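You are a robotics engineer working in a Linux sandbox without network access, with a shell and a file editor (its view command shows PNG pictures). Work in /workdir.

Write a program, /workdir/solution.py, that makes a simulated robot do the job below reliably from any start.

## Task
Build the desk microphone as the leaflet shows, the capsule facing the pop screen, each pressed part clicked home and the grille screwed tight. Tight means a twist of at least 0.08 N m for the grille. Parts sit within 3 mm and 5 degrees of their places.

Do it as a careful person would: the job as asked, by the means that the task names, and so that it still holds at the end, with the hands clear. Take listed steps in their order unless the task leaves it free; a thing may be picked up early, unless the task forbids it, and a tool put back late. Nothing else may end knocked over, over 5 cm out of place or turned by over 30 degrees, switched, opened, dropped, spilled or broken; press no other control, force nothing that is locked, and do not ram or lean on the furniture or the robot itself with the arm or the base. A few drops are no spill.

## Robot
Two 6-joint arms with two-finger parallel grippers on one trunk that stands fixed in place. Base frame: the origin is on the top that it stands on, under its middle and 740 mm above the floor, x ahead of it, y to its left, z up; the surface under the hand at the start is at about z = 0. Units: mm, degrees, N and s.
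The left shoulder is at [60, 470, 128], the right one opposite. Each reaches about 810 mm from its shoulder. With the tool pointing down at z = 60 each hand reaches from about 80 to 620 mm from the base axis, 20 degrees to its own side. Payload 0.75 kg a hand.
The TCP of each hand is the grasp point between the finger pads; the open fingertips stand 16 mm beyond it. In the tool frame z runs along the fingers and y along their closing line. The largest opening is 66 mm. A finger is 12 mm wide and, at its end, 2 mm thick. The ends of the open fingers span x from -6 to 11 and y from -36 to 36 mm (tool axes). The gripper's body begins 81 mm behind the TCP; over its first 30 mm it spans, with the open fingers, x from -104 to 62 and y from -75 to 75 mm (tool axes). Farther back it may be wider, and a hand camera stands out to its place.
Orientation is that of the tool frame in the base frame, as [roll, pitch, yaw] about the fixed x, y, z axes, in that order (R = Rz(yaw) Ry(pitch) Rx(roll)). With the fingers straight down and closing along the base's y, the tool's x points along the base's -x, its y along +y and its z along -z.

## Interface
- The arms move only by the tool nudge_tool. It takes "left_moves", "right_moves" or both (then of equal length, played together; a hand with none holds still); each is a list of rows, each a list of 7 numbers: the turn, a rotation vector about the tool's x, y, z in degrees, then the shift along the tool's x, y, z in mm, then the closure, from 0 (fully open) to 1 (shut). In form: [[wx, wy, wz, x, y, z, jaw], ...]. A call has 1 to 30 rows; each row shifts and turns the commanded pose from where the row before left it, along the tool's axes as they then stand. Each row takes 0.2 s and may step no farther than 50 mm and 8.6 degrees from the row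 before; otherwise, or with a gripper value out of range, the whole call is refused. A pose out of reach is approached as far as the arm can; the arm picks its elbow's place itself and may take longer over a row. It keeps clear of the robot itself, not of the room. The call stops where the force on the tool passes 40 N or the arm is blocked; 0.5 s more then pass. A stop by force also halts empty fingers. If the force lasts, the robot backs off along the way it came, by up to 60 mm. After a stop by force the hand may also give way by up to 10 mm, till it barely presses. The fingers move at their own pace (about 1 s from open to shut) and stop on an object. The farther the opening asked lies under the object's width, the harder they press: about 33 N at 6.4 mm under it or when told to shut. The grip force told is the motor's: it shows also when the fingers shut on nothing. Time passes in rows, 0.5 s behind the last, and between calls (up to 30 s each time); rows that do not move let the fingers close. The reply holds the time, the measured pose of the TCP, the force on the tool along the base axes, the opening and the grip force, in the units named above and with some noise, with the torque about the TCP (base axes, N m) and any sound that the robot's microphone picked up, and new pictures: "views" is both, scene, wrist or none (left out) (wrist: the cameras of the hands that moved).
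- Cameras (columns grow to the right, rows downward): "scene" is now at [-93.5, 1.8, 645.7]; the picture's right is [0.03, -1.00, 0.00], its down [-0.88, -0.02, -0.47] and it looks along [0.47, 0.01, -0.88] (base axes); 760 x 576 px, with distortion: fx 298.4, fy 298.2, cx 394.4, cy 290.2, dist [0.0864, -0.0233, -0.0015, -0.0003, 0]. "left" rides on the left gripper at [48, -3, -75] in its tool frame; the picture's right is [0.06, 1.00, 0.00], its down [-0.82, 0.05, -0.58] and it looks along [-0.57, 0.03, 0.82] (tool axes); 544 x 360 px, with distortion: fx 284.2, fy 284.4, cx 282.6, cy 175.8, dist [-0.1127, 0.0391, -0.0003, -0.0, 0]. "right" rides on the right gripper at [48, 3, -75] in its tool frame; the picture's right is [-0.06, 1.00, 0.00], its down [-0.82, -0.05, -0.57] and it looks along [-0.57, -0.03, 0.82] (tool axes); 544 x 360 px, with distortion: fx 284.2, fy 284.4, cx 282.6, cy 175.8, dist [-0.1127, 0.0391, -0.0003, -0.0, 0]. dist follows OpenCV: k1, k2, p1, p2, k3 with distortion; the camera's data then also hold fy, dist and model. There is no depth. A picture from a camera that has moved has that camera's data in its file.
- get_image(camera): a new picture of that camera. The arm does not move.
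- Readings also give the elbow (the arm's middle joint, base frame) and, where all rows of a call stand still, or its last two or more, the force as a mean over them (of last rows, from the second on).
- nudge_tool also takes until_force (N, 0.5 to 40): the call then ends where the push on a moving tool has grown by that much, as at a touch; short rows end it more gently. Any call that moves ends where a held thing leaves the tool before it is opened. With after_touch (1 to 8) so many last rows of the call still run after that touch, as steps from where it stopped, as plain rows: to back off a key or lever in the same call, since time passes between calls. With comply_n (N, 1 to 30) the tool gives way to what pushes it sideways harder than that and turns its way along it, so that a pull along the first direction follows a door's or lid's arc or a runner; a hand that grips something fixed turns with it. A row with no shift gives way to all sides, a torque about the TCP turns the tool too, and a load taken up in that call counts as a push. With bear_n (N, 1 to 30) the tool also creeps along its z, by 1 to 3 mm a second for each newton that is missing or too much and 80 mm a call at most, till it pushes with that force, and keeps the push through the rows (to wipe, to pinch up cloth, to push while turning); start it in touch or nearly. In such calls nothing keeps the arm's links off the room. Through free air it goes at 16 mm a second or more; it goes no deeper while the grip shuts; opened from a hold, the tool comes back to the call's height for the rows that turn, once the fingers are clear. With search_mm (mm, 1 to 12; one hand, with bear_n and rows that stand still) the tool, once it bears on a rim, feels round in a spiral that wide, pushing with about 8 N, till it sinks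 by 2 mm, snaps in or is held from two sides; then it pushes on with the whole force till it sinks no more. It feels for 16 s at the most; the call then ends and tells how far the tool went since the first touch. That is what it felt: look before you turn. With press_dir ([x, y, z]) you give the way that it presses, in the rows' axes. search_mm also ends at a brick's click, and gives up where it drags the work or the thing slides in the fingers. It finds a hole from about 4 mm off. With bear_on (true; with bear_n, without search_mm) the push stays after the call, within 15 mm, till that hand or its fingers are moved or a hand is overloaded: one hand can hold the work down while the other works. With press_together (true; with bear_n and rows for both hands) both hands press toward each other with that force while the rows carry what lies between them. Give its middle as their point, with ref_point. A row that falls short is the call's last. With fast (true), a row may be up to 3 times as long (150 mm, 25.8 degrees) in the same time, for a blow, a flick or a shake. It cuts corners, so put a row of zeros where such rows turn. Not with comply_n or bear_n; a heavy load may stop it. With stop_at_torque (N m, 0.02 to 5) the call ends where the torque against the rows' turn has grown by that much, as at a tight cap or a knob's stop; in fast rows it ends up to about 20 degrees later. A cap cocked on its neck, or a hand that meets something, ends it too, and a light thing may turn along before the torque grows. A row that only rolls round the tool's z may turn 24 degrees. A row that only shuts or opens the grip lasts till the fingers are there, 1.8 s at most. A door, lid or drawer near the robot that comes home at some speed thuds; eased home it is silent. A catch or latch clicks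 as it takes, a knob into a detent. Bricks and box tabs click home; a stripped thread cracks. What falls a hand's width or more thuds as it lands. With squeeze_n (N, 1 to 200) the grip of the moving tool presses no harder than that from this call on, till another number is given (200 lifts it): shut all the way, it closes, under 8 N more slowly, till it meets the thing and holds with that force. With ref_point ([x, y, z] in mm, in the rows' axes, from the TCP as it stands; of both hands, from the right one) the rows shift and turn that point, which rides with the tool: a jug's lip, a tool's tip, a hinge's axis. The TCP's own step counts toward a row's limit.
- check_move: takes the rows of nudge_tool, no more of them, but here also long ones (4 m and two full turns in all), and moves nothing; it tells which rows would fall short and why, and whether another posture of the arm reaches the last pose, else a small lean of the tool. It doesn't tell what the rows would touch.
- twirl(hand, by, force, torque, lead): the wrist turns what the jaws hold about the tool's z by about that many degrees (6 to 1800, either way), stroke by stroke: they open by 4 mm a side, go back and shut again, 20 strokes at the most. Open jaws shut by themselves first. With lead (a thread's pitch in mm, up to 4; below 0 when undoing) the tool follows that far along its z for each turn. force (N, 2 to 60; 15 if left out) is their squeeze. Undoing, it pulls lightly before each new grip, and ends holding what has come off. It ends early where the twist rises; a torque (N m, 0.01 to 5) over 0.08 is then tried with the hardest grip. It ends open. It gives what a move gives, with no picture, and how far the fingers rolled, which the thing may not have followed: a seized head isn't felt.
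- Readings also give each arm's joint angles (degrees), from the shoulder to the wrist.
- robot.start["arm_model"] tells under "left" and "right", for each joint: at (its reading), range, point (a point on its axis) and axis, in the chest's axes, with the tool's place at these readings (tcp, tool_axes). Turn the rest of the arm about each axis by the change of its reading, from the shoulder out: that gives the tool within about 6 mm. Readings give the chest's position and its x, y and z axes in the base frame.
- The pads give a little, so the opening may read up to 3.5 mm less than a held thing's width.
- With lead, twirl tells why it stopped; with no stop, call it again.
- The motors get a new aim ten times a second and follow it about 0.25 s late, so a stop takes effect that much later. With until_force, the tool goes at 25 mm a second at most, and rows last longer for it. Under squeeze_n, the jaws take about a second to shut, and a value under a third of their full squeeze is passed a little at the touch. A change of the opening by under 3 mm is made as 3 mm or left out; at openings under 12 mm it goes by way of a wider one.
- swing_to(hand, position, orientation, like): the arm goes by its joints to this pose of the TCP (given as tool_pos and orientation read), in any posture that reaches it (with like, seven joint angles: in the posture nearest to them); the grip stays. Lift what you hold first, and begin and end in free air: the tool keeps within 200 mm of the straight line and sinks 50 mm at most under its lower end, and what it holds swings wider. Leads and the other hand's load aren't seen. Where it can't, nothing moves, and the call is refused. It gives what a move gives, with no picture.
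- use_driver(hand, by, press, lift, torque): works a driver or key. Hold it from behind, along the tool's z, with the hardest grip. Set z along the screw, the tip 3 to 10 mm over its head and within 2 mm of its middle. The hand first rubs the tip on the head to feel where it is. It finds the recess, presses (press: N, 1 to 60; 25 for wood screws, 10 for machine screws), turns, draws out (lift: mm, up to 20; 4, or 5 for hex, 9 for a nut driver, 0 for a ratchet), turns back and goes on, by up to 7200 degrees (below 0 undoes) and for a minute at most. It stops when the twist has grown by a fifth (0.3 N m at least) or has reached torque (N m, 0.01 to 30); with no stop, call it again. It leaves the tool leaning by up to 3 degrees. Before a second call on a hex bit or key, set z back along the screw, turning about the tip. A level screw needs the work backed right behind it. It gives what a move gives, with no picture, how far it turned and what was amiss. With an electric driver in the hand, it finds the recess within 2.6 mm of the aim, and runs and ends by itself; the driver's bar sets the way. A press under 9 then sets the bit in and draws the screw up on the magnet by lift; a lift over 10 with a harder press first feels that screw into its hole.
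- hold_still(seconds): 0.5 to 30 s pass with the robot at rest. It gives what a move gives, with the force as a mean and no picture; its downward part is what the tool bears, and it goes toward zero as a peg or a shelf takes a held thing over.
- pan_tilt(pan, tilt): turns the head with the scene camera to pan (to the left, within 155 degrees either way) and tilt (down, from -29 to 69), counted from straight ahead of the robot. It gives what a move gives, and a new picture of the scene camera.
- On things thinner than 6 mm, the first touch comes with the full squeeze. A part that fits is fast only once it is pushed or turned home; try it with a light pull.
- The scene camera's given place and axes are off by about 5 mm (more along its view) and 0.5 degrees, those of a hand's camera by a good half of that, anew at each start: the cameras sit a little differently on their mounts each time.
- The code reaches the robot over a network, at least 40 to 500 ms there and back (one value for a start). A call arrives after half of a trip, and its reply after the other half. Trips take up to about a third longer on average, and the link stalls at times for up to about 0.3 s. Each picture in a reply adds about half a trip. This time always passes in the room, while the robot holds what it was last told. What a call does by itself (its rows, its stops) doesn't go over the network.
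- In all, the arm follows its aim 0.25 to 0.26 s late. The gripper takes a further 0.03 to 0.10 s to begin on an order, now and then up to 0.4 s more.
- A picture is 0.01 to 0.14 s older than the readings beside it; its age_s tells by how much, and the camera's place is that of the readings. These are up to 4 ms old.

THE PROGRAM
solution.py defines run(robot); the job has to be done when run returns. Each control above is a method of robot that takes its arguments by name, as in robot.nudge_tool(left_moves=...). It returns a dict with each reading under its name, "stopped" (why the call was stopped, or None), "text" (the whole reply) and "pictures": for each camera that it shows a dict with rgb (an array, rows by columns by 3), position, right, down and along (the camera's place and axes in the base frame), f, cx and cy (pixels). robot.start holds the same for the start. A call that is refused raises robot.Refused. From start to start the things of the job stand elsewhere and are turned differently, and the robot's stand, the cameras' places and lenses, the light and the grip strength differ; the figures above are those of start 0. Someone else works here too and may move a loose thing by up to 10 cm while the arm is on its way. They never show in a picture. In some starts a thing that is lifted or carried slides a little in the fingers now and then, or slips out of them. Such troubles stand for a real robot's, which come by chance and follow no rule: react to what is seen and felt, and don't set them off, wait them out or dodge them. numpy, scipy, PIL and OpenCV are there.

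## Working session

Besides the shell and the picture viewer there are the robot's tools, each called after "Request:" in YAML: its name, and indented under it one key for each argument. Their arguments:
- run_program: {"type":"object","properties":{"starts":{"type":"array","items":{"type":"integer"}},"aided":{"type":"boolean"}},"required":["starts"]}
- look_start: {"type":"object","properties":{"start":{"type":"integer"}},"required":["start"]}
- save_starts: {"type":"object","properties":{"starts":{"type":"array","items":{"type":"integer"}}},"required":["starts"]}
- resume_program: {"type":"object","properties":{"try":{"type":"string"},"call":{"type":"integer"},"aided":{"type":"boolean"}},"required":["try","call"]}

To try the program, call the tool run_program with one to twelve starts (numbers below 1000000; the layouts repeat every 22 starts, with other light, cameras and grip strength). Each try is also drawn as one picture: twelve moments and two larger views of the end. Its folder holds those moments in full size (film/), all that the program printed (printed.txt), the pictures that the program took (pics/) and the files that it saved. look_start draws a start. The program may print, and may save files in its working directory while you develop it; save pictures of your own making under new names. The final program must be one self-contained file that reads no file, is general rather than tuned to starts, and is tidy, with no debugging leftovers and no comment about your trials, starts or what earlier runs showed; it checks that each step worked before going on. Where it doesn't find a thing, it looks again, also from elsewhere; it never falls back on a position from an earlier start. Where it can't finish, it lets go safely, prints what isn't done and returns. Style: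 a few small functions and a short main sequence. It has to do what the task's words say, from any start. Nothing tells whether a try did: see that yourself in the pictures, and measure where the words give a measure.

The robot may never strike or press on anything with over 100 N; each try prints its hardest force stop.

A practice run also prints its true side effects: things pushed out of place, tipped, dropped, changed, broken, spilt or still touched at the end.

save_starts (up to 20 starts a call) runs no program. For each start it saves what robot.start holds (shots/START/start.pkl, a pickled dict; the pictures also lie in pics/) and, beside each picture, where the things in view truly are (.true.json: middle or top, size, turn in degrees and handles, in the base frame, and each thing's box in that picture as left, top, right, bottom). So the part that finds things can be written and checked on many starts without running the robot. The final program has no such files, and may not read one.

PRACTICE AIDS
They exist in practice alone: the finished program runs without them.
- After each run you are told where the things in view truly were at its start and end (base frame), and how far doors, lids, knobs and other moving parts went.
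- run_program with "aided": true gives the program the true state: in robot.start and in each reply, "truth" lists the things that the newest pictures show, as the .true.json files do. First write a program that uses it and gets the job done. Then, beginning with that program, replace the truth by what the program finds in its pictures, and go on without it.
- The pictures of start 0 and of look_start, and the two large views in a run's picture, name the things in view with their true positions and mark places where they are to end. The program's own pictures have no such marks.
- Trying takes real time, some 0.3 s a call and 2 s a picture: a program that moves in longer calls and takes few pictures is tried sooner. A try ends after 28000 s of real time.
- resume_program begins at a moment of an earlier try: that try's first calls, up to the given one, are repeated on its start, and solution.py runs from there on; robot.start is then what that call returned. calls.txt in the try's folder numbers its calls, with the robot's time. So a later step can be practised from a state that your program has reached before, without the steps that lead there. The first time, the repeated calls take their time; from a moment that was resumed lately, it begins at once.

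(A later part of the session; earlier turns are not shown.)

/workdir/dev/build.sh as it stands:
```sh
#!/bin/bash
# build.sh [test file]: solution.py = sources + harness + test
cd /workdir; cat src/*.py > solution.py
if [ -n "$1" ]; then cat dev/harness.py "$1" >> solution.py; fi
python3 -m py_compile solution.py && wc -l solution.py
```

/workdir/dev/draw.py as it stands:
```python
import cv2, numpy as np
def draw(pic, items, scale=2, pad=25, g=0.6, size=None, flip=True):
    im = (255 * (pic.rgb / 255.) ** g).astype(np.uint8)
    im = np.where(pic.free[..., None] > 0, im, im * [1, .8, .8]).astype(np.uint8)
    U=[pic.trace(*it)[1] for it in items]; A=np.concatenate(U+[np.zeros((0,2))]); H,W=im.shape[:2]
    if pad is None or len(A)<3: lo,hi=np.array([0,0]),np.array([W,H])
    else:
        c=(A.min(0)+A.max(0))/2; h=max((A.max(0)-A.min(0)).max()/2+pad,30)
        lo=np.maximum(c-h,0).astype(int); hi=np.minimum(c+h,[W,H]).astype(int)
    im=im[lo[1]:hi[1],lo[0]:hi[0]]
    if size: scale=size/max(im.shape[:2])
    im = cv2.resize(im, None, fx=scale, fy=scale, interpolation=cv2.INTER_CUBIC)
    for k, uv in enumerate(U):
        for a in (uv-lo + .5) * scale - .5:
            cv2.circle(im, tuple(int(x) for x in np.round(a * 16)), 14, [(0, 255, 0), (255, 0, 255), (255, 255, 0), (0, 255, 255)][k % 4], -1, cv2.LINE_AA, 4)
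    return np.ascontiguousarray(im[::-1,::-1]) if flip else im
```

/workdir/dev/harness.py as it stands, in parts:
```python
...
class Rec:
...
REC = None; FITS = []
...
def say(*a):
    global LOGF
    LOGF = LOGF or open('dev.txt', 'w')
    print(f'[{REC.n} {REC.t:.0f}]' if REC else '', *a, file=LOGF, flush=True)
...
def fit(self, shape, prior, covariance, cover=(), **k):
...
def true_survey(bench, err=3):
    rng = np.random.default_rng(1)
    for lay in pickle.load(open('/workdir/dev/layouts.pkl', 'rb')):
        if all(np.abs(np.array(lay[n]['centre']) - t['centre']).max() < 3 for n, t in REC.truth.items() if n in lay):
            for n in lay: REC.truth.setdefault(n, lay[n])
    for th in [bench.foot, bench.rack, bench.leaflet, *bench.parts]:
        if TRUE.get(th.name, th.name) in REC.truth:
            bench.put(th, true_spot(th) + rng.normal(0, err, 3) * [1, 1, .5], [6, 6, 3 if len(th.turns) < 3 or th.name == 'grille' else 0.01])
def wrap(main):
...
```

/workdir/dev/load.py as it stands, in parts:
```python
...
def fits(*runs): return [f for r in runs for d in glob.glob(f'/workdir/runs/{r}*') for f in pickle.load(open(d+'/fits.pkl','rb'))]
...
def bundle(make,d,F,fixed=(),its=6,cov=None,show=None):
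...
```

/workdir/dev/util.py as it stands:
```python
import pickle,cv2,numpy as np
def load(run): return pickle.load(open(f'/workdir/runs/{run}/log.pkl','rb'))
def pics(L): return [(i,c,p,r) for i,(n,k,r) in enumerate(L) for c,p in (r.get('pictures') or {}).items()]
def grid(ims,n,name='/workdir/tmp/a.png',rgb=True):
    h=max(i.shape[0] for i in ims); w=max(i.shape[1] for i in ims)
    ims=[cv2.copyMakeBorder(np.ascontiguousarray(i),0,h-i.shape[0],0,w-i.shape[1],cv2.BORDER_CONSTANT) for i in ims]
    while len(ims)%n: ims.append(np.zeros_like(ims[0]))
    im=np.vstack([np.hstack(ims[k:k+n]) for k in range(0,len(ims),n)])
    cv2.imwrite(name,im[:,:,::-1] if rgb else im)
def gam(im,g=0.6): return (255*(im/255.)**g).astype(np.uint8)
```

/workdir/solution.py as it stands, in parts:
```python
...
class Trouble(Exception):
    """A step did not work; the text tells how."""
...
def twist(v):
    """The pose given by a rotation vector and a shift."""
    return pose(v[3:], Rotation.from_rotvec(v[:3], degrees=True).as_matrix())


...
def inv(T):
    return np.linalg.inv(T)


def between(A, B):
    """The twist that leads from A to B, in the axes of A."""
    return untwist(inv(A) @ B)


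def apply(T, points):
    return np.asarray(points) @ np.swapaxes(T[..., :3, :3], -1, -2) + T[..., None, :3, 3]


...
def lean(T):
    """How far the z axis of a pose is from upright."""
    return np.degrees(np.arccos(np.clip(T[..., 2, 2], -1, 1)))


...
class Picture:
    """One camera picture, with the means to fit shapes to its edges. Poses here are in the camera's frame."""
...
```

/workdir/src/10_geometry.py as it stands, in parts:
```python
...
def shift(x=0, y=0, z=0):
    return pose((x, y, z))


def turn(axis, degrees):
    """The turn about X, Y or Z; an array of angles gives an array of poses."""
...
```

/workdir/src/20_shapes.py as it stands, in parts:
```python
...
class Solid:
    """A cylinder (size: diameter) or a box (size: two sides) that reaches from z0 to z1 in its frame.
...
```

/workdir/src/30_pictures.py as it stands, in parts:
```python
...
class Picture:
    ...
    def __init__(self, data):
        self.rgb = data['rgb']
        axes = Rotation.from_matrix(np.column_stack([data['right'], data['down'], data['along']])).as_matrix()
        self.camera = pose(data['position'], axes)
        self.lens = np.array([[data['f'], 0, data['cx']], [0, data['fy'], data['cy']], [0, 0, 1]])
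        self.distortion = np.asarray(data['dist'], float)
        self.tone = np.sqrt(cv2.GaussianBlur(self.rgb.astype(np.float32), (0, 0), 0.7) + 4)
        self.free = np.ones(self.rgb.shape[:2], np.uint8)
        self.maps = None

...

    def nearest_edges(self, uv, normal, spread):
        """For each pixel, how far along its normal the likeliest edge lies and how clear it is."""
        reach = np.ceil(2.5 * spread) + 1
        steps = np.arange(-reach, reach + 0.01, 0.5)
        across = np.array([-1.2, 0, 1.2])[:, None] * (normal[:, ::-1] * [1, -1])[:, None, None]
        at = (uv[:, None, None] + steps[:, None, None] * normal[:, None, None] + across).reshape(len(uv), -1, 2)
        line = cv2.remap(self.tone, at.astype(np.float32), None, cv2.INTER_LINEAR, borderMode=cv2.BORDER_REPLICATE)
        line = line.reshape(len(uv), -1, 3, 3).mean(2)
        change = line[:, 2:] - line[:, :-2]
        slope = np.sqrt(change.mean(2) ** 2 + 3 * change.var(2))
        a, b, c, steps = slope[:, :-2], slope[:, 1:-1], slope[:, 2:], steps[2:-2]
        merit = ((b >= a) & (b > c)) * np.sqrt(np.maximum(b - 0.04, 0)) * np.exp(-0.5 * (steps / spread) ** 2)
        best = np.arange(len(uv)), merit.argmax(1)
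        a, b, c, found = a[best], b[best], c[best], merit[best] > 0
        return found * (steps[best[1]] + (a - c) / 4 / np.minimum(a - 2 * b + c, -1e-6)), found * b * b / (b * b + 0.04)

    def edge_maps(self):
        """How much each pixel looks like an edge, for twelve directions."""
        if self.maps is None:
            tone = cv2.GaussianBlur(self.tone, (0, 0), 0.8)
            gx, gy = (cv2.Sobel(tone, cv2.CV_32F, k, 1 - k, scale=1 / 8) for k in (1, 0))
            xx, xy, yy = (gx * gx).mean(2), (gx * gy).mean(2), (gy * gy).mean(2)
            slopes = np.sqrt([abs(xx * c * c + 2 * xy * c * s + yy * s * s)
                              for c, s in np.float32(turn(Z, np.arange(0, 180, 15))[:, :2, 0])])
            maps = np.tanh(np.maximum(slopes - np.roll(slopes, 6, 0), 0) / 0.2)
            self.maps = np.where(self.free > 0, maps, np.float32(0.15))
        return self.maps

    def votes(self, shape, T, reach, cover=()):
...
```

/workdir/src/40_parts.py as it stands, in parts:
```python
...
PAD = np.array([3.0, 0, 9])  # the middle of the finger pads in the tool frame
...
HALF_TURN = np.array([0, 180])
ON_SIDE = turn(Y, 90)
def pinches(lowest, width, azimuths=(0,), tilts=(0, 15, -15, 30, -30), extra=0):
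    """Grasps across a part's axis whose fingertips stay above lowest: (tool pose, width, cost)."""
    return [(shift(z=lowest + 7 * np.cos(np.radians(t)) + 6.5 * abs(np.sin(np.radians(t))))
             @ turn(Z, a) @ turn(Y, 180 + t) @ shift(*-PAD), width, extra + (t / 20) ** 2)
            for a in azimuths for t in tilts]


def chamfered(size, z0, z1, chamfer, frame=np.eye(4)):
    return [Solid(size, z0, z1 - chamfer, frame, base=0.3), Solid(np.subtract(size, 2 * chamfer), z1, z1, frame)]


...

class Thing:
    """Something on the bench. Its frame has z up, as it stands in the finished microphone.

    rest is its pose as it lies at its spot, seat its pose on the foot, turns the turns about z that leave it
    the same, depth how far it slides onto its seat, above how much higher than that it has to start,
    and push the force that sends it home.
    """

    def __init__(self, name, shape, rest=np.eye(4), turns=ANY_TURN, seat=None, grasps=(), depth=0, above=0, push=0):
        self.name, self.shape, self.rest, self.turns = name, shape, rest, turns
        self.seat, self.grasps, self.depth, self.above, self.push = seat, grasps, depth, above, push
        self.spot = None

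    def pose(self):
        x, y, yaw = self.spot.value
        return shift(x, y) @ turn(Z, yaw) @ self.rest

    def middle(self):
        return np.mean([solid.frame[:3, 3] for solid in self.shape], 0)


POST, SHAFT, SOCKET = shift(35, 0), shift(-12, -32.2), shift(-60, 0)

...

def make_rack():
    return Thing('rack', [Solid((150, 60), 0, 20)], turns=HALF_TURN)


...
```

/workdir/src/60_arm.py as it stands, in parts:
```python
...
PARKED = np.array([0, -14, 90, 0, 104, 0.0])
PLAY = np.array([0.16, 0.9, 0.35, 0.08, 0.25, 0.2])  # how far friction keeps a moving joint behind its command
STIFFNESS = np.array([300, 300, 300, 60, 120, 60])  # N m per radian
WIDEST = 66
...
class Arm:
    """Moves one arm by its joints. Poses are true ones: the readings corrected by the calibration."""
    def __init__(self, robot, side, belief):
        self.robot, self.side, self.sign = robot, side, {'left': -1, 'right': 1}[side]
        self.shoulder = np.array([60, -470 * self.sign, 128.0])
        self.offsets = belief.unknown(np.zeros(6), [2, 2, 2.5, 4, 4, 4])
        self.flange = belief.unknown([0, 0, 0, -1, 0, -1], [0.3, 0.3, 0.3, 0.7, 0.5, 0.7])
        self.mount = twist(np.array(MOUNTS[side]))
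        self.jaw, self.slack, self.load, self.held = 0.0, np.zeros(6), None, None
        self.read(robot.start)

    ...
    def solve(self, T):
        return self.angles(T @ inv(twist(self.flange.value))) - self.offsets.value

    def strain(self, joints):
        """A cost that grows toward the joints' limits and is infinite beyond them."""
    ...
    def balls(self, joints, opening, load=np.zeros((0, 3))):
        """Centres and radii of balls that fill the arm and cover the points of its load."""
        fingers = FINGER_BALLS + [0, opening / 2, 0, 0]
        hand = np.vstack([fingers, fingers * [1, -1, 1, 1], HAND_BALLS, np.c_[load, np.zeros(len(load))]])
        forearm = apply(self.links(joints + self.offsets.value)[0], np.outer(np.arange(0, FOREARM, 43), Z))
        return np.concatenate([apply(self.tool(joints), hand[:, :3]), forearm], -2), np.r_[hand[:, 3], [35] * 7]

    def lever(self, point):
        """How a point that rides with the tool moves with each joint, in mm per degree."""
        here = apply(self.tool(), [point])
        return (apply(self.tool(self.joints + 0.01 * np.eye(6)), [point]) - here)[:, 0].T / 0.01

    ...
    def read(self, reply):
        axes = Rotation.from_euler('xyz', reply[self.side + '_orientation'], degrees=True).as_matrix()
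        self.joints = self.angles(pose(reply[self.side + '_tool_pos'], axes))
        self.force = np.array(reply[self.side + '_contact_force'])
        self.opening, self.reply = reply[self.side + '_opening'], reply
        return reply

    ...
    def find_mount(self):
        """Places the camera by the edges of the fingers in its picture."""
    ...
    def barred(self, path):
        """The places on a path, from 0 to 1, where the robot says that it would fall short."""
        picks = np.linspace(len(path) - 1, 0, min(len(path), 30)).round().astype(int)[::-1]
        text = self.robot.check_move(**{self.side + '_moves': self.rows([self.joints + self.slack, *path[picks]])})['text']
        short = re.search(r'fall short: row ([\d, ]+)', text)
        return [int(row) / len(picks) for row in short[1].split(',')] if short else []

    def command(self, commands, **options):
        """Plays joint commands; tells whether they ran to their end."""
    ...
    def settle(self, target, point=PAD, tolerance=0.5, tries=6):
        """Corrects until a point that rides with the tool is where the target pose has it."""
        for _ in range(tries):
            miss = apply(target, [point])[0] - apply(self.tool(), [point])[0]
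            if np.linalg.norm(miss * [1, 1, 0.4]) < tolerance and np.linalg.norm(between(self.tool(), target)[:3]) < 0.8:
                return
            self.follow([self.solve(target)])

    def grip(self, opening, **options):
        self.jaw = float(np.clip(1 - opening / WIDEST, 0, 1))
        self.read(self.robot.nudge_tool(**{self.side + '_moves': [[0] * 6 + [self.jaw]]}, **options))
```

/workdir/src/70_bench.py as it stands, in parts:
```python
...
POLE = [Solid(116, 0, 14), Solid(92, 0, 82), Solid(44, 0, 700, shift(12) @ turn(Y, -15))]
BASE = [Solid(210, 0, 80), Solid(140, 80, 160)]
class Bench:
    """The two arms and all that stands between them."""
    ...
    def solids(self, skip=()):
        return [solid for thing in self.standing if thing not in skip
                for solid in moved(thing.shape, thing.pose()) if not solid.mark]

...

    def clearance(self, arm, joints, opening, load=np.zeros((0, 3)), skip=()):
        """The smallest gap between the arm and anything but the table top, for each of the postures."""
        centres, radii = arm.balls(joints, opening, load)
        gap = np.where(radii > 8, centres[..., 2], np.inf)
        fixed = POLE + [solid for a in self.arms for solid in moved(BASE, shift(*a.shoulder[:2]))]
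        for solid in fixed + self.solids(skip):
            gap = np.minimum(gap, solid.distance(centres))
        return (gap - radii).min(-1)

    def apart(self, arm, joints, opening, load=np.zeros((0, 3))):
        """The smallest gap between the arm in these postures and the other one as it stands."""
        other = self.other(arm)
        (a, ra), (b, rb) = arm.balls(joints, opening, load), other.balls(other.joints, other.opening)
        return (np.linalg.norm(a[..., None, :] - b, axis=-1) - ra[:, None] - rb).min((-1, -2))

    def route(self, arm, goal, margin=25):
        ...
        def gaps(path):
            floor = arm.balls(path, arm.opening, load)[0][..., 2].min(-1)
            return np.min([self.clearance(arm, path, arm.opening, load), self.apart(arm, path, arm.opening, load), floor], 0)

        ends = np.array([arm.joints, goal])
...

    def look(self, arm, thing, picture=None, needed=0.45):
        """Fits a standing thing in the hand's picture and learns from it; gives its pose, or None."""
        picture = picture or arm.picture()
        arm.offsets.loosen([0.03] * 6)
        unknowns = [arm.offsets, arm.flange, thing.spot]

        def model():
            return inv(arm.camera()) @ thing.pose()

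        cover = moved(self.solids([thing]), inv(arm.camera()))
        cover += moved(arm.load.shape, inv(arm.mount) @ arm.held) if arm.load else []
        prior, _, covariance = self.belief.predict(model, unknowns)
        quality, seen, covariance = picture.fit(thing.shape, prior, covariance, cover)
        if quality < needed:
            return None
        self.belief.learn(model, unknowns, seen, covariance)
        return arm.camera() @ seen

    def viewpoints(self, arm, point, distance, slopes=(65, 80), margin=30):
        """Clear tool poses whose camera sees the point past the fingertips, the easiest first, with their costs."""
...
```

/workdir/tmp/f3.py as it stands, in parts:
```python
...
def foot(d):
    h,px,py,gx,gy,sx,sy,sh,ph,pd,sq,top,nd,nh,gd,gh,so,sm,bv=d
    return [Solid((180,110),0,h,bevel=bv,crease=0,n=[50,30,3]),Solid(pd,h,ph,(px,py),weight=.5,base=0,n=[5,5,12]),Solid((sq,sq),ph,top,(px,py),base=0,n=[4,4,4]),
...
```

```bash
cd /workdir && python3 - <<'E'
p='src/30_pictures.py'; s=open(p).read()
a=s.index("    def nearest_edges"); b=s.index("    def edge_maps")
s=s[:a]+'''    def nearest_edges(self, uv, normal, spread):
        """For each pixel, how far along its normal the likeliest edge lies and how clear it is.

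        Edges are chosen by tone, so that dark ones count, and placed by light, so that blur does not move them.
        """
        reach = np.ceil(2.5 * spread) + 2.5
        steps = np.arange(-reach, reach + 0.01, 0.5)
        across = np.array([-1.2, 0, 1.2])[:, None] * (normal[:, ::-1] * [1, -1])[:, None, None]
        at = (uv[:, None, None] + steps[:, None, None] * normal[:, None, None] + across).reshape(len(uv), -1, 2)
        slopes = []
        for image in (self.tone, self.light):
            line = cv2.remap(image, at.astype(np.float32), None, cv2.INTER_LINEAR, borderMode=cv2.BORDER_REPLICATE)
            line = line.reshape(len(uv), -1, 3, 3).mean(2)
            change = line[:, 2:] - line[:, :-2]
            slope = np.sqrt(change.mean(2) ** 2 + 3 * change.var(2))
            slopes.append((slope[:, :-2], slope[:, 1:-1], slope[:, 2:]))
        rows, steps = np.arange(len(uv)), steps[2:-2]
        a, b, c = slopes[0]
        merit = ((b >= a) & (b > c)) * np.sqrt(np.maximum(b - 0.04, 0)) * np.exp(-0.5 * (steps / spread) ** 2)
        chosen = merit.argmax(1)
        clear = (merit.max(1) > 0) * (1 - 0.04 / (b[rows, chosen] ** 2 + 0.04))
        a, b, c = slopes[1]
        nearness = ((b >= a) & (b > c)) * np.maximum(1.6 - abs(steps - steps[chosen, None]), 0)
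        peak = rows, nearness.argmax(1)
        exact = steps[peak[1]] + (a - c)[peak] / 4 / np.minimum((a - 2 * b + c)[peak], -1e-9)
        return np.where(nearness.max(1) > 0, exact, steps[chosen]), clear

'''+s[b:]
s=s.replace("""        self.free = np.ones""","""        self.light = cv2.GaussianBlur((self.rgb.astype(np.float32) / 255) ** 2.2, (0, 0), 0.7)
        self.free = np.ones""")
open(p,'w').write(s)
E
cat > tmp/d3.py <<'E'
exec(open('/workdir/dev/load.py').read())
F=fits('013_','011_start'); ims=[]
def go(name,mk,d,fx=(),n=12,show=()):
    print(name,end=': '); I,d,V=bundle(mk,d,[f for f in F if f['name']==name and f['out'][0]>.2][:n],fx,its=7);  ims.extend(I[k] for k in show if k<len(I))
go('pop screen',lambda hw,h1,rd,D,t,c:[Solid((hw,hw),14,h1,crease=.4),Solid(rd,h1,c-D/2+1,base=0),Solid(D,-t/2,t/2,shift(z=c)@ON_SIDE,bevel=t/2,crease=0)],[13,43.5,6,92,8.5,159.5])
go('gain knob',lambda D,h,b:[Solid(D,0,h,crease=0),Solid(b,h,h)],[22.6,17,18.3])
go('rubber damper',lambda D,h,b:[Solid(D,0,h,bore=b)],[38,12,12.6])
go('stem tube',lambda D,h,b:[Solid(D,0,h,bore=b)],[22,29.4,12.6])
go('brass band',lambda D,h,b:[Solid(D,0,h,bore=b)],[53,10,44])
go('body sleeve',lambda D,h,b:[Solid(D,0,h,bore=b)],[50,63,44])
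go('foot',lambda L,W,z0,h,bv,pd,ph,sq,top,so,sh,sm,gx,gy,nd,nh,gd,gh,px,sx:[Solid((L,W),z0,h,bevel=bv,crease=0),Solid(pd,h,ph,shift(px),weight=.5,base=0),Solid((sq,sq),ph,top,shift(px),base=0),Solid((so,so),h,sh,shift(sx),weight=.7,base=.3),Solid((sm,sm),sh,sh,shift(sx)),Solid(nd,h,nh,shift(gx,gy),weight=.5),Solid(gd,nh,gh,shift(gx,gy),weight=.5,base=0)],[180,110,2,19.3,4,12.2,59.8,8.5,73.5,18.3,33.4,8.2,-12,-32.2,11,20.6,5.9,28.4,35,-60],[],30,(1,2,4,5,7,8))
go('circuit board',lambda t,w,h,bt,bw,b0,b1,g:[Solid((t,w),0,h,bevel=.2,crease=.3),Solid((bt,bw),b0,b1,crease=.5),Solid((t+.01,w),g,h,crease=0,weight=.5)],[1.6,26,62.5,12,18,35,53,56])
go('capsule',lambda D,t,c,bt,bw,b0,b1,tt,tw,m:[Solid(D,-t/2,t/2,shift(z=c)@ON_SIDE,crease=.5),Solid((bt,bw),b0,b1,crease=.5),Solid((tt,tw),0,b0,crease=.5),Solid(m,t/2,t/2,shift(z=c)@turn(Y,-90),weight=.5)],[32,12,29,12,18,7,14,4,12,25])
go('grille',lambda D,h,d,H,bv,b:[Solid(D,-h,0,turn(X,180),bore=b),Solid(d,h-15,H,bevel=bv,crease=0,base=0)],[50,14,48,65,15,42],show=(1,2,3,5,6,7))
go('bottom cup',lambda D,f,b,h,c,sx,sy,sz:[Solid(D,0,f),*chamfered(b,f,h,c),Solid((sx,sy),sz,sz)],[50,8,43,26,1.5,2.2,27.6,25.5])
go('capsule deck',lambda D,f0,f,b,h,bv,sx,sy,sz:[Solid(D,f0,f),Solid(b,f,h,bevel=bv,base=.3),Solid((sx,sy),sz,sz)],[50,6,15,42,23,1,4.2,13,22.5],show=(1,2,3,5,6,7))
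grid([cv2.resize(i,None,fx=.85,fy=.85) for i in ims],6)
E
python3 tmp/d3.py
```

```text
pop screen: hw=13.57, h1=43.67, rd=6.87, D=92.27, t=8.91, c=159.36 | q 0.79 0.7
gain knob: D=22.43, h=17.73, b=18.34 | q 0.84 0.78
rubber damper: D=38.10, h=12.55, b=13.22 | q 0.88 0.87
stem tube: D=22.09, h=30.13, b=13.16 | q 0.7 0.68
brass band: D=53.16, h=10.80, b=43.97 | q 0.81 0.77
body sleeve: D=49.89, h=64.90, b=43.85 | q 0.8 0.75
foot: L=180.36, W=110.41, z0=2.25, h=19.52, bv=5.01, pd=11.88, ph=59.69, sq=8.09, top=73.69, so=18.18, sh=33.63, sm=9.38, gx=-11.94, gy=-32.03, nd=10.85, nh=20.57, gd=5.82, gh=28.94, px=35.12, sx=-59.88 | q 0.63 0.56
circuit board: t=1.60, w=26.05, h=63.75, bt=11.63, bw=17.64, b0=36.95, b1=54.61, g=57.56 | q 0.61 0.54
capsule: D=31.75, t=12.68, c=28.70, bt=11.91, bw=17.82, b0=7.17, b1=13.77, tt=4.58, tw=11.98, m=24.63 | q 0.57 0.49
grille: D=49.93, h=14.08, d=49.02, H=65.10, bv=14.34, b=42.00 | q 0.38 0.3
bottom cup: D=49.82, f=7.73, b=42.95, h=26.08, c=1.54, sx=2.30, sy=26.99, sz=24.66 | q 0.59 0.48
capsule deck: D=50.87, f0=5.53, f=14.93, b=41.38, h=21.87, bv=-0.44, sx=4.93, sy=13.13, sz=21.84 | q 0.62 0.5
```

View /workdir/tmp/a.png

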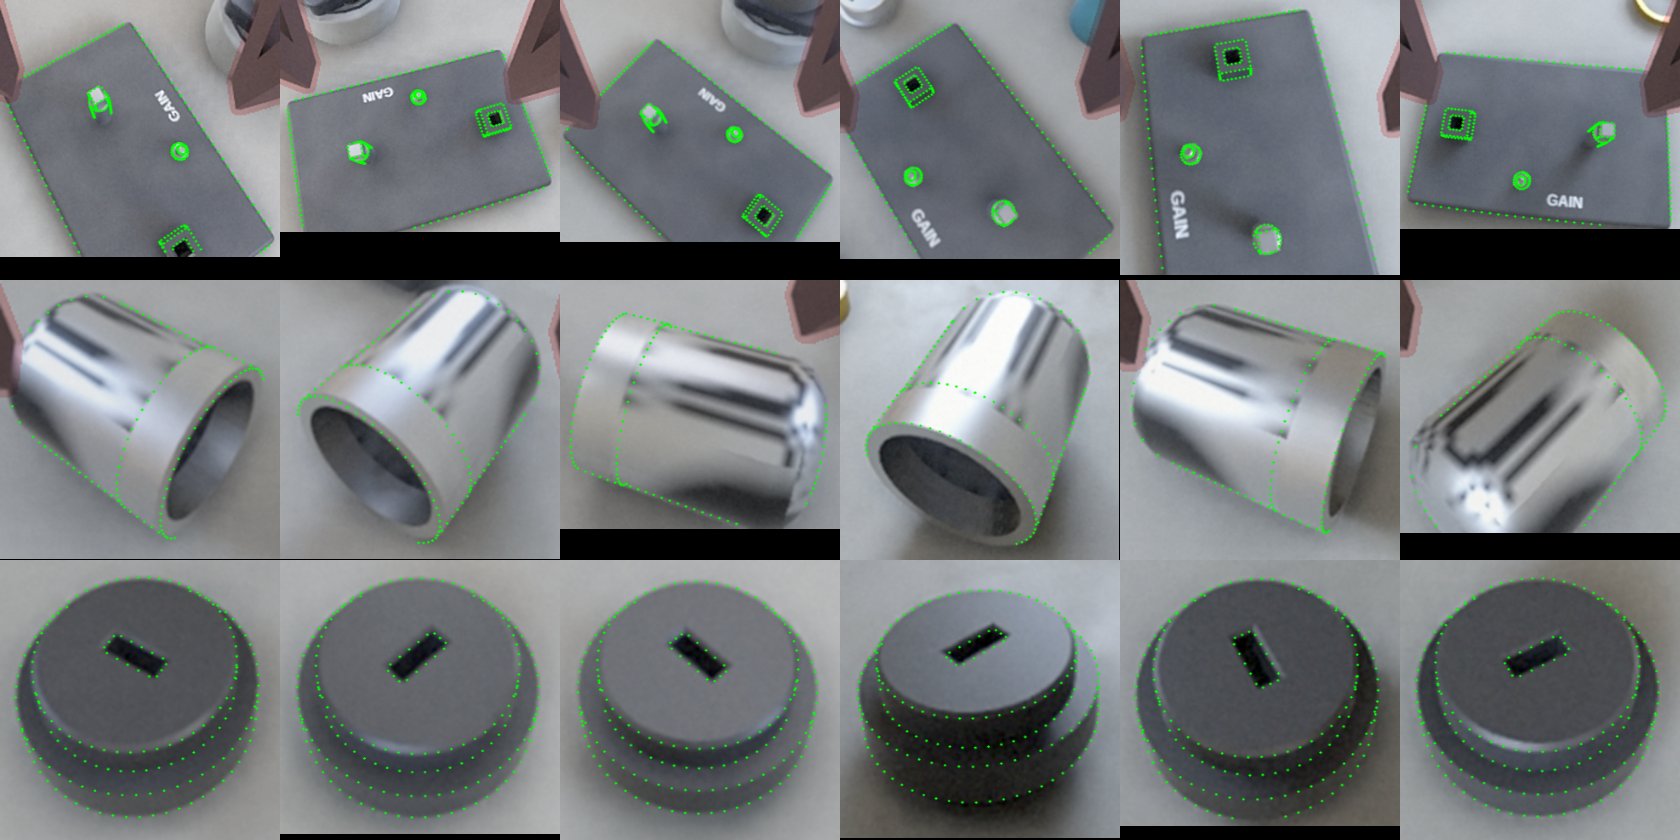

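```bash
cd /workdir && python3 - <<'E'
p='src/40_parts.py'; s=open(p).read()
a=s.index("def chamfered"); b=s.index("class Thing")
s=s[:a]+s[b:]
a=s.index("POST, SHAFT"); b=s.index("def make_rack")
s=s[:a]+'''POST, SHAFT, SOCKET = shift(35, 0), shift(-12, -32), shift(-60, 0)


def make_foot():
    return Thing('foot', [
        Solid((180.3, 110.3), 2.2, 19.5, bevel=5, crease=0), Solid(12, 19.5, 59.7, POST, weight=0.5, base=0),
        Solid((8.1, 8.1), 59.7, 73.7, POST, base=0), Solid(10.9, 19.5, 20.6, SHAFT, weight=0.5),
        Solid(5.9, 20.6, 29, SHAFT, weight=0.5, base=0), Solid((18.1, 18.1), 19.5, 33.6, SOCKET, weight=0.7, base=0.3),
        Solid((9.2, 9.2), 33.6, 33.6, SOCKET)], turns=np.array([0]))


def make_parts():
    """The parts in the order of the leaflet."""
    sides = range(0, 180, 15)
    disc = shift(z=28.8) @ ON_SIDE
    return [
        Thing('gain knob', [Solid(22.5, 0, 17.4, crease=0), Solid(18.3, 17.4, 17.4)],
              seat=SHAFT @ shift(z=21), grasps=pinches(3, 23), depth=8, push=25),
        Thing('stem tube', [Solid(22, 0, 29.6, bore=13.1)],
              seat=POST @ shift(z=19.5), grasps=pinches(10, 22), depth=54, push=8),
        Thing('rubber damper', [Solid(38, 0, 12.2, bore=13.1)],
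              seat=POST @ shift(z=49), grasps=pinches(1.5, 38), depth=24.7, push=15),
        Thing('bottom cup', [Solid(49.9, 0, 7.8), Solid(43, 7.8, 24.5, base=0.3), Solid(39.9, 26, 26),
                             Solid((2.3, 27), 24.7, 24.7, weight=1.5)], turns=HALF_TURN,
              seat=POST @ shift(z=61), grasps=pinches(10, 43, sides), depth=12.7, push=25),
        Thing('circuit board', [Solid((1.6, 26), 0, 63, bevel=0.2, crease=0.3), Solid((11.7, 17.7), 36, 54, crease=0.5)],
              shift(z=6.3), HALF_TURN, seat=POST @ shift(z=77), grasps=pinches(39, 12, (90,)), depth=10, push=25),
        Thing('brass band', [Solid(53.1, 0, 10.3, bore=44)],
              seat=POST @ shift(z=69), grasps=pinches(1.5, 53), depth=18, above=54, push=8),
        Thing('body sleeve', [Solid(49.9, 0, 63.5, bore=43.9)],
              seat=POST @ shift(z=79), grasps=pinches(38, 50), depth=8, above=54, push=25),
        Thing('capsule deck', [Solid(43, 0, 6.5, weight=0.3), Solid(50.3, 6.5, 16), Solid(41.7, 16, 23.3, base=0.3),
                               Solid((4.8, 13), 23, 23, weight=1.5)], turns=HALF_TURN,
              seat=POST @ shift(z=135.5), grasps=pinches(8, 50, sides), depth=6.5, push=25),
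        Thing('capsule', [Solid(31.8, -6.1, 6.1, disc, crease=0.5), Solid((11.9, 17.9), 7.1, 13.8, crease=0.5),
                          Solid((4.2, 12), 0, 7.1, crease=0.5), Solid(24.6, 6.1, 6.1, disc, weight=0.5),
                          Solid(24.6, 6.1, 6.1, disc @ turn(Y, 180), weight=0.5)],
              shift(-22.4, 0, 6.1) @ ON_SIDE, HALF_TURN, seat=POST @ shift(z=152), depth=7, push=25,
              grasps=[(shift(z=28.8) @ turn(Y, 180 + t) @ shift(-4, 0, -12), 32, cost)
                      for t, cost in ((60, 0), (-60, 1), (-45, 1.5))]),
        Thing('grille', [Solid(50, -14, 0, turn(X, 180), bore=42), Solid(49, 1, 65, bevel=14.5, crease=0, base=0)],
              shift(-32.5, 0, 25) @ ON_SIDE, seat=POST @ shift(z=151.5), depth=7, above=40),
        Thing('pop screen', [Solid((8, 8), 0, 14), Solid((13.8, 13.8), 14, 43.6, crease=0.4), Solid(6.9, 43.6, 114, base=0),
                             Solid(92.5, -4.5, 4.5, shift(z=159.4) @ ON_SIDE, bevel=4.5, crease=0)], shift(z=6), HALF_TURN,
              seat=SOCKET @ shift(z=19.6), depth=14, push=25)]


'''+s[b:]
open(p,'w').write(s)

p='src/70_bench.py'; s=open(p).read()
a=s.index("    def clearance"); b=s.index("    def apart")
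s=s[:a]+'''    def clearance(self, arm, joints, opening, load=np.zeros((0, 3)), skip=(), tips=0):
        """The smallest gap between the arm and the things, for each of the postures.

        The fingertips and the load count as that much farther from the table as tips says.
        """
        centres, radii = arm.balls(joints, opening, load)
        gap = centres[..., 2] + tips * (radii < 12)
        fixed = POLE + [solid for a in self.arms for solid in moved(BASE, shift(*a.shoulder[:2]))]
        for solid in fixed + self.solids(skip):
            gap = np.minimum(gap, solid.distance(centres))
        return (gap - radii).min(-1)

'''+s[b:]
s=s.replace("""            floor = arm.balls(path, arm.opening, load)[0][..., 2].min(-1)
            return np.min([self.clearance(arm, path, arm.opening, load), self.apart(arm, path, arm.opening, load), floor], 0)
""","""            return np.minimum(self.clearance(arm, path, arm.opening, load), self.apart(arm, path, arm.opening, load))
""")
open(p,'w').write(s)

p='src/60_arm.py'; s=open(p).read()
s=s.replace('''    def grip(self''','''    def press(self, target, point, force, lowest=-4):
        """Slides straight down toward the target pose and pushes, by up to force, where it meets resistance.

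        Gives the height above the target at which it ends.
        """
        def height():
            return (apply(self.tool(), [point]) - apply(target, [point]))[0, 2]

        push, step, self.clicked = 0, 2, False
        while push <= force and height() > lowest:
            before = height()
            aim = self.solve(shift(z=before - step) @ target)
            way = self.solve(shift(z=before - 2 * step) @ target) - self.joints
            lead = np.where(abs(way) > 0.03, PLAY * np.sign(way), self.slack.clip(-PLAY, PLAY))
            spring = np.degrees(np.degrees(self.lever(point)[2]) / 1000 * -push / STIFFNESS)
            if not self.command([aim + lead + spring]):
                break
            self.clicked |= 'click' in self.reply['text']
            moved = before - height()
            push = push + 6 if moved < 0.35 * step else max(push - 2.5 * max(moved - step, 0), 0)
            step = np.clip(min(moved * 1.5, height() / 2), 2, 7)
        return height()

    def relax(self):
        """Takes all spring out of the joints."""
        self.command([self.joints])

    def grip(self''')
s=s.replace("self.jaw, self.slack, self.load, self.held = 0.0, np.zeros(6), None, None","self.jaw, self.slack, self.load, self.held, self.clicked = 0.0, np.zeros(6), None, None, False")
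open(p,'w').write(s)
E
cat > src/80_plans.py <<'E'
# ---------------------------------------------------------------- choosing grasps

BACK_OFF = 45  # how far behind a grasp the hand stops to look
SPARE = 16  # how much wider than a part the fingers open


def stances(bench, arm, part, T, lift, support=None):
    """The costs and tool poses of holding a part at T, by grasp and by turn, coming from behind and going up by lift."""
    grasps, widths, costs = (np.array(column) for column in zip(*part.grasps))
    tools = T @ turn(Z, part.turns) @ grasps[:, None]
    joints = arm.solve(np.array([tools, tools @ shift(z=-BACK_OFF), shift(z=lift) @ tools]))
    cost = arm.strain(joints).max(0) + costs[:, None] / 2 + np.where(np.ptp(joints, axis=0).max(-1) < 40, 0, np.inf)
    for width in np.unique(widths):
        which, opening = np.isfinite(cost) & (widths == width)[:, None], min(width + SPARE, WIDEST)
        touch = bench.clearance(arm, joints[:, which], opening, skip=[part]).min(0)
        room = bench.clearance(arm, joints[:, which], opening, skip=[part, support], tips=20).min(0)
        cost[which] += np.where(touch > -0.5, 8 * np.maximum(1 - room / 18, 0) ** 2, np.inf)
    return cost, tools


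def permitted(arm, tool):
    """Whether the robot lets the hand come to this pose, and a little beyond, without meeting its own body."""
    around = arm.solve(np.array([shift(x, y) @ tool for x, y in ((4, 0), (0, 4), (-4, 0), (0, -4))]))
    above = around[0] * [1, 0, 0, 1, 1, 1] + PARKED * [0, 1, 1, 0, 0, 0]
    path = np.vstack([np.linspace(arm.joints, above, 8)[1:], np.linspace(above, around[0], 6)[1:], around])
    return max(arm.barred(path), default=0) < 0.8


def carries(bench, part, start, goal, lift, supports=(None, None)):
    """The ways for one hand to take a part from start to goal, the easiest first: cost, arm, both tool poses, width."""
    found = []
    for arm in bench.arms:
        (cost_a, tools_a), (cost_b, tools_b) = (stances(bench, arm, part, T, up, support)
                                                for T, up, support in zip((start, goal), (25, lift), supports))
        for g, (_, width, _) in enumerate(part.grasps):
            for a, b in itertools.product(np.argsort(cost_a[g])[:4], np.argsort(cost_b[g])[:3]):
                swing = abs(arm.solve(tools_a[g, a]) - arm.solve(tools_b[g, b])).max() / 200
                found.append((cost_a[g, a] + cost_b[g, b] + swing, arm, tools_a[g, a], tools_b[g, b], width))
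    return sorted((way for way in found if np.isfinite(way[0])), key=lambda way: way[0])


def first_permitted(ways):
    known = {}
    for way in ways[:60]:
        arm = way[1]
        for tool in way[2:4]:
            if (arm, tool.tobytes()) not in known:
                known[arm, tool.tobytes()] = permitted(arm, tool)
        if all(known[arm, tool.tobytes()] for tool in way[2:4]):
            return way
    return None


E
cat > src/85_steps.py <<'E'
# ---------------------------------------------------------------- steps

def calibrate(bench, arm):
    """Looks at the foot from three sides."""
    used = []
    for distance in (300, 240, 240):
        views = bench.viewpoints(arm, bench.foot.pose()[:3, 3] + 20 * Z, distance, (55, 70, 85), 45)
        used.append(min(views, key=lambda v: v[0] + sum(
            4 * max(0, 1 - np.linalg.norm(between(T, v[1])[:3]) / 80) for T in used))[1])
        bench.go(arm, used[-1], 45)
        bench.look(arm, bench.foot)


def inspect(bench, thing):
    """Takes a close look at a thing with the hand that gets there most easily."""
    middle = apply(thing.pose(), [thing.middle()])[0]
    views = [(cost + np.linalg.norm(middle - arm.shoulder) / 60, arm, T) for arm in bench.arms
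             for cost, T in bench.viewpoints(arm, middle, 190, (50, 65, 80), 25)[:3]]
    _, arm, T = min(views, key=lambda view: view[0])
    bench.go(arm, T)
    return bench.look(arm, thing)


def check_hold(bench, arm, picture, sigma):
    """Fits the held part in the hand's picture."""
    part, camera = arm.load, inv(arm.mount)
    frame = shift(*PAD) @ inv(shift(*PAD))
    A = np.column_stack([between(arm.held, shift(*PAD) @ twist(0.01 * e) @ shift(*-PAD) @ arm.held) / 0.01 for e in np.eye(6)])
    cover = moved(bench.solids(), inv(arm.camera()))
    quality, seen, _ = picture.fit(part.shape, camera @ arm.held, A * np.square(sigma) @ A.T, cover)
    arm.held = arm.mount @ seen
    return quality


def pick(bench, arm, part, tool, width):
    grasp = inv(part.pose()) @ tool
    if abs(arm.opening - min(width + SPARE + 6, WIDEST)) > 3:
        arm.grip(WIDEST)
    bench.go(arm, tool @ shift(z=-BACK_OFF))
    seen = bench.look(arm, part)
    if seen is None:
        raise Trouble(f'the {part.name} is not where it was')
    tool = part.pose() @ grasp
    arm.jaw = max(1 - (width + SPARE) / WIDEST, 0)
    arm.line(tool @ shift(z=-12))
    arm.settle(tool @ shift(z=-10), tolerance=1.5, tries=2)
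    arm.line(tool)
    arm.settle(tool, tolerance=0.8, tries=4)
    arm.relax()
    arm.grip(0)
    if abs(arm.opening - width + 1.5) > 4:
        raise Trouble(f'the fingers missed the {part.name}')
    arm.load, arm.held = part, inv(arm.tool()) @ part.pose()
    arm.held = shift(y=-(arm.held @ inv(part.pose()) @ tool @ shift(*PAD))[1, 3]) @ arm.held
    bench.standing.remove(part)
    check_hold(bench, arm, arm.picture(), [1, 0.7, 0.7, 1, 0.5, 0.7])
    arm.line(shift(z=25) @ arm.tool())


def fit_on(bench, arm, part, tool):
    """Brings the held part over its seat, lowers it and presses it home."""
    seats = bench.foot.pose() @ part.seat @ turn(Z, part.turns)
    spin = min(part.turns, key=lambda a: np.linalg.norm(between(bench.foot.pose() @ part.seat @ turn(Z, a) @ inv(arm.held), tool)[:3]))

    def target():
        return bench.foot.pose() @ part.seat @ turn(Z, spin) @ inv(arm.held)

    bench.go(arm, shift(z=part.depth + part.above + 18) @ target())
    for height in (part.depth + part.above + 18, part.depth + 6):
        picture = arm.picture()
        check_hold(bench, arm, picture, [0.3, 0.7, 0.3, 0.5, 0.2, 0.5])
        if bench.look(arm, bench.foot, picture) is None:
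            raise Trouble('the foot is not where it was')
        if height > part.depth + 6:
            arm.settle(shift(z=height - 6) @ target(), arm.held[:3, 3], 1.5, 3)
            arm.line(shift(z=part.depth + 6) @ target(), 8)
    arm.line(shift(z=part.depth + 3.5) @ target())
    arm.settle(shift(z=part.depth + 2) @ target(), arm.held[:3, 3], 0.4, 8)
    height = arm.press(target(), arm.held[:3, 3], part.push)
    arm.relax()
    check_hold(bench, arm, arm.picture(), [0.7, 1.5, 0.7, 1, 0.3, 2])
    return height


def let_go(bench, arm):
    arm.relax()
    arm.grip(arm.opening + SPARE)
    arm.load = None
    arm.line(arm.tool() @ shift(z=-BACK_OFF))


def add(bench, part):
    inspect(bench, part)
    way = first_permitted(carries(bench, part, part.pose(), bench.foot.pose() @ part.seat, part.depth + part.above + 18,
                                  (bench.rack, bench.foot)))
    _, arm, start, goal, width = way
    pick(bench, arm, part, start, width)
    fit_on(bench, arm, part, goal)
    let_go(bench, arm)
    bench.foot.shape += moved(part.shape, part.seat)
    arm.grip(WIDEST)
    bench.look(arm, bench.foot)


E
cat >> dev/harness.py <<'E'
Rec.__getstate__ = lambda s: {}
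def traced(owner, name, after=None, before=None):
    f = owner[name] if isinstance(owner, dict) else getattr(owner, name)
    def g(*a, **k):
        if before: before(*a, **k)
        r = f(*a, **k)
        if after: after(r, *a, **k)
        return r
    if isinstance(owner, dict): owner[name] = g
    else: setattr(owner, name, g)
G = globals(); AIM = [None]
def _cmd(r, arm, commands, **k):
    extra = [l for l in arm.reply['text'].split('\n') if not re.match(r'(left_|right_|time|chest|head|left joints|right joints|truth)', l) and l.strip()]
    if AIM[0] is not None:
        T, p = AIM[0]; say('     ', sys._getframe(2).f_code.co_name, 'off', apply(arm.tool(), [p])[0] - apply(T, [p])[0], 'rot', between(T, arm.tool())[:3].round(1), 'F', arm.force, 'op', arm.opening, *extra)
    elif extra and 'views' not in k: say('     ', *extra)
traced(Arm, 'command', _cmd)
def _aim(arm, T, p=PAD, *a, **k): AIM[0] = (T, p)
def _noaim(*a, **k): AIM[0] = None
traced(Arm, 'settle', _noaim, _aim); traced(Arm, 'press', _noaim, lambda arm, T, p, *a, **k: (_aim(arm, T, p), say('    press')))
traced(Arm, 'grip', lambda r, arm, o, **k: say('    grip', o, '->', arm.opening, arm.reply[arm.side + '_grasp_force']))
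traced(G, 'first_permitted', lambda w, ways: say('  plan', len(ways), w and (round(w[0], 1), w[1].side, 'tilt', lean(w[2] @ turn(X, 180)).round(), lean(w[3] @ turn(X, 180)).round(), w[1].solve(w[2]).round(), w[1].solve(w[3]).round())))
def checkpoint(bench, k):
    pickle.dump((bench, k, REC.n), open(f'ck{k}.pkl', 'wb')); say(f'==== {k} {bench.parts[k].name}')
def restore(robot, path):
    bench, k, n = pickle.load(open(glob.glob(path)[0], 'rb')); bench.robot = robot; robot.n = n
    for arm in bench.arms: arm.robot = robot
    return bench, k
import glob
E
cat > dev/t3.py <<'E'
def main(robot):
    b = Bench(robot); true_survey(b)
    for arm in b.arms: arm.find_mount()
    for arm in b.arms: calibrate(b, arm)
    for k, part in enumerate(b.parts[:8]):
        checkpoint(b, k); add(b, part)
run = wrap(main)
E
sed -i 's/quality < needed/quality < needed/; s/needed=0.45/needed=0.3/' src/70_bench.py
dev/build.sh dev/t3.py; cat > tmp/mockfix.py <<'E'
Picture.refine=lambda s,shape,T,prior,cov,*a,**k:(0.7,prior,cov*.5)
Picture.slide=lambda s,shape,T,*a:(1,T)
_g=Arm.grip
def grip(s,o,**k):
    _g(s,o if o>0 else WID[0],**k)
Arm.grip=grip; WID=[0]
traced(G,'pick',None,lambda b,a,p,t,w:WID.__setitem__(0,w))
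E
cat tmp/mockfix.py >> solution.py; time python3 dev/mock.py 1; grep plan tmp/mock/dev.txt; dev/build.sh dev/t3.py
```

```text
1078 solution.py
Traceback (most recent call last):
  File "/workdir/solution.py", line 1038, in run
    try: main(REC)
         ~~~~^^^^^
  File "/workdir/solution.py", line 1077, in main
    checkpoint(b, k); add(b, part)
    ~~~~~~~~~~^^^^^^
  File "/workdir/solution.py", line 1066, in checkpoint
    pickle.dump((bench, k, REC.n), open(f'ck{k}.pkl', 'wb')); say(f'==== {k} {bench.parts[k].name}')
    ~~~~~~~~~~~^^^^^^^^^^^^^^^^^^^^^^^^^^^^^^^^^^^^^^^^^^^^^
_pickle.PicklingError: Can't pickle <class 'Bench'>: attribute lookup Bench on builtins failed

calls 21 time 38.8 cpu 1
1078 solution.py
real	0m1.102s
user	0m1.088s
sys	0m0.134s
```

```bash
cd /workdir && python3 - <<'E'
p='dev/harness.py'; s=open(p).read()
a=s.index("def checkpoint")
s=s[:a]+'''import glob
class Pk(pickle.Pickler):
    def persistent_id(s, o):
        if o is REC: return 'REC'
        if isinstance(o, type) and G.get(o.__name__) is o and o.__name__ != 'Rotation': return o.__name__
class Up(pickle.Unpickler):
    def persistent_load(s, n): return G[n]
def checkpoint(bench, k):
    for arm in bench.arms: arm.reply = {a: b for a, b in arm.reply.items() if a != 'pictures'}
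    with open(f'ck{k}.pkl', 'wb') as f: Pk(f).dump((bench, k, REC.n))
    say(f'==== {k} {bench.parts[k].name}')
def restore(robot):
    """the newest checkpoint whose arms stand as the robot does now"""
    for path in sorted(glob.glob('/workdir/runs/*/ck*.pkl'), key=os.path.getmtime)[::-1][:400]:
        try: bench, k, n = Up(open(path, 'rb')).load()
        except Exception: continue
        if all(np.abs(np.array(a.reply[a.side + '_tool_pos']) - robot.start[a.side + '_tool_pos']).max() < 3 for a in bench.arms) and abs(max(a.reply['time'] for a in bench.arms) - robot.start['time']) < 3:
            robot.n = n; say('restored', path)
            for old, new in zip([bench.foot, *bench.parts], [make_foot(), *make_parts()]):
                if old in bench.parts[k:]:
                    for key, v in new.__dict__.items():
                        if key not in ('spot', 'rest'): setattr(old, key, v)
            return bench, k
    raise Exception('no checkpoint')
'''
open(p,'w').write(s)
E
dev/build.sh dev/t3.py; cat tmp/mockfix.py >> solution.py; time python3 dev/mock.py 1; grep plan tmp/mock/dev.txt; dev/build.sh dev/t3.py
```

```text
1095 solution.py
calls 401 time 449.39999999999986 cpu 7
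[26 43]   plan 60 (np.float64(0.4), 'right', 'tilt', np.float64(0.0), np.float64(0.0), array([106.,  -3., 139.,  -0.,  45.,  -7.]), array([71., 39., 67., -0., 74., -2.]))
[70 91]   plan 60 (np.float64(0.2), 'left', 'tilt', np.float64(0.0), np.float64(0.0), array([ 39.,   4., 127.,   0.,  49.,   1.]), array([65., 21., 97.,  0., 62.,  4.]))
[120 143]   plan 60 (np.float64(0.9), 'left', 'tilt', np.float64(15.0), np.float64(15.0), array([ 61.,  -9., 147.,  -1.,  57.,  -2.]), array([65., 30., 80.,  1., 85.,  3.]))
[168 192]   plan 200 (np.float64(0.2), 'left', 'tilt', np.float64(0.0), np.float64(0.0), array([ 80.,  -5., 138.,  -0.,  46.,  12.]), array([ 65.,  18.,  93.,   0.,  69., -26.]))
[216 243]   plan 8 (np.float64(3.2), 'right', 'tilt', np.float64(30.0), np.float64(30.0), array([ 29.,  19., 103.,  23.,  79.,  43.]), array([ 62.,  40.,  53.,  29.,  78., 105.]))
[262 296]   plan 75 (np.float64(0.2), 'left', 'tilt', np.float64(0.0), np.float64(0.0), array([ 64.,   3., 131.,  -0.,  46.,  19.]), array([65., 18., 93., -0., 69.,  4.]))
[306 344]   plan 105 (np.float64(0.2), 'left', 'tilt', np.float64(0.0), np.float64(0.0), array([100.,   5., 120.,   0.,  56.,  19.]), array([65., 15., 88.,  0., 77.,  4.]))
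[355 399]   plan 61 (np.float64(0.9), 'right', 'tilt', np.float64(15.0), np.float64(15.0), array([ 53.,  19., 107., -11.,  41.,  36.]), array([ 70.,  38.,  47.,   5.,  81., -18.]))
1095 solution.py
real	0m6.870s
user	0m6.703s
sys	0m0.207s
```

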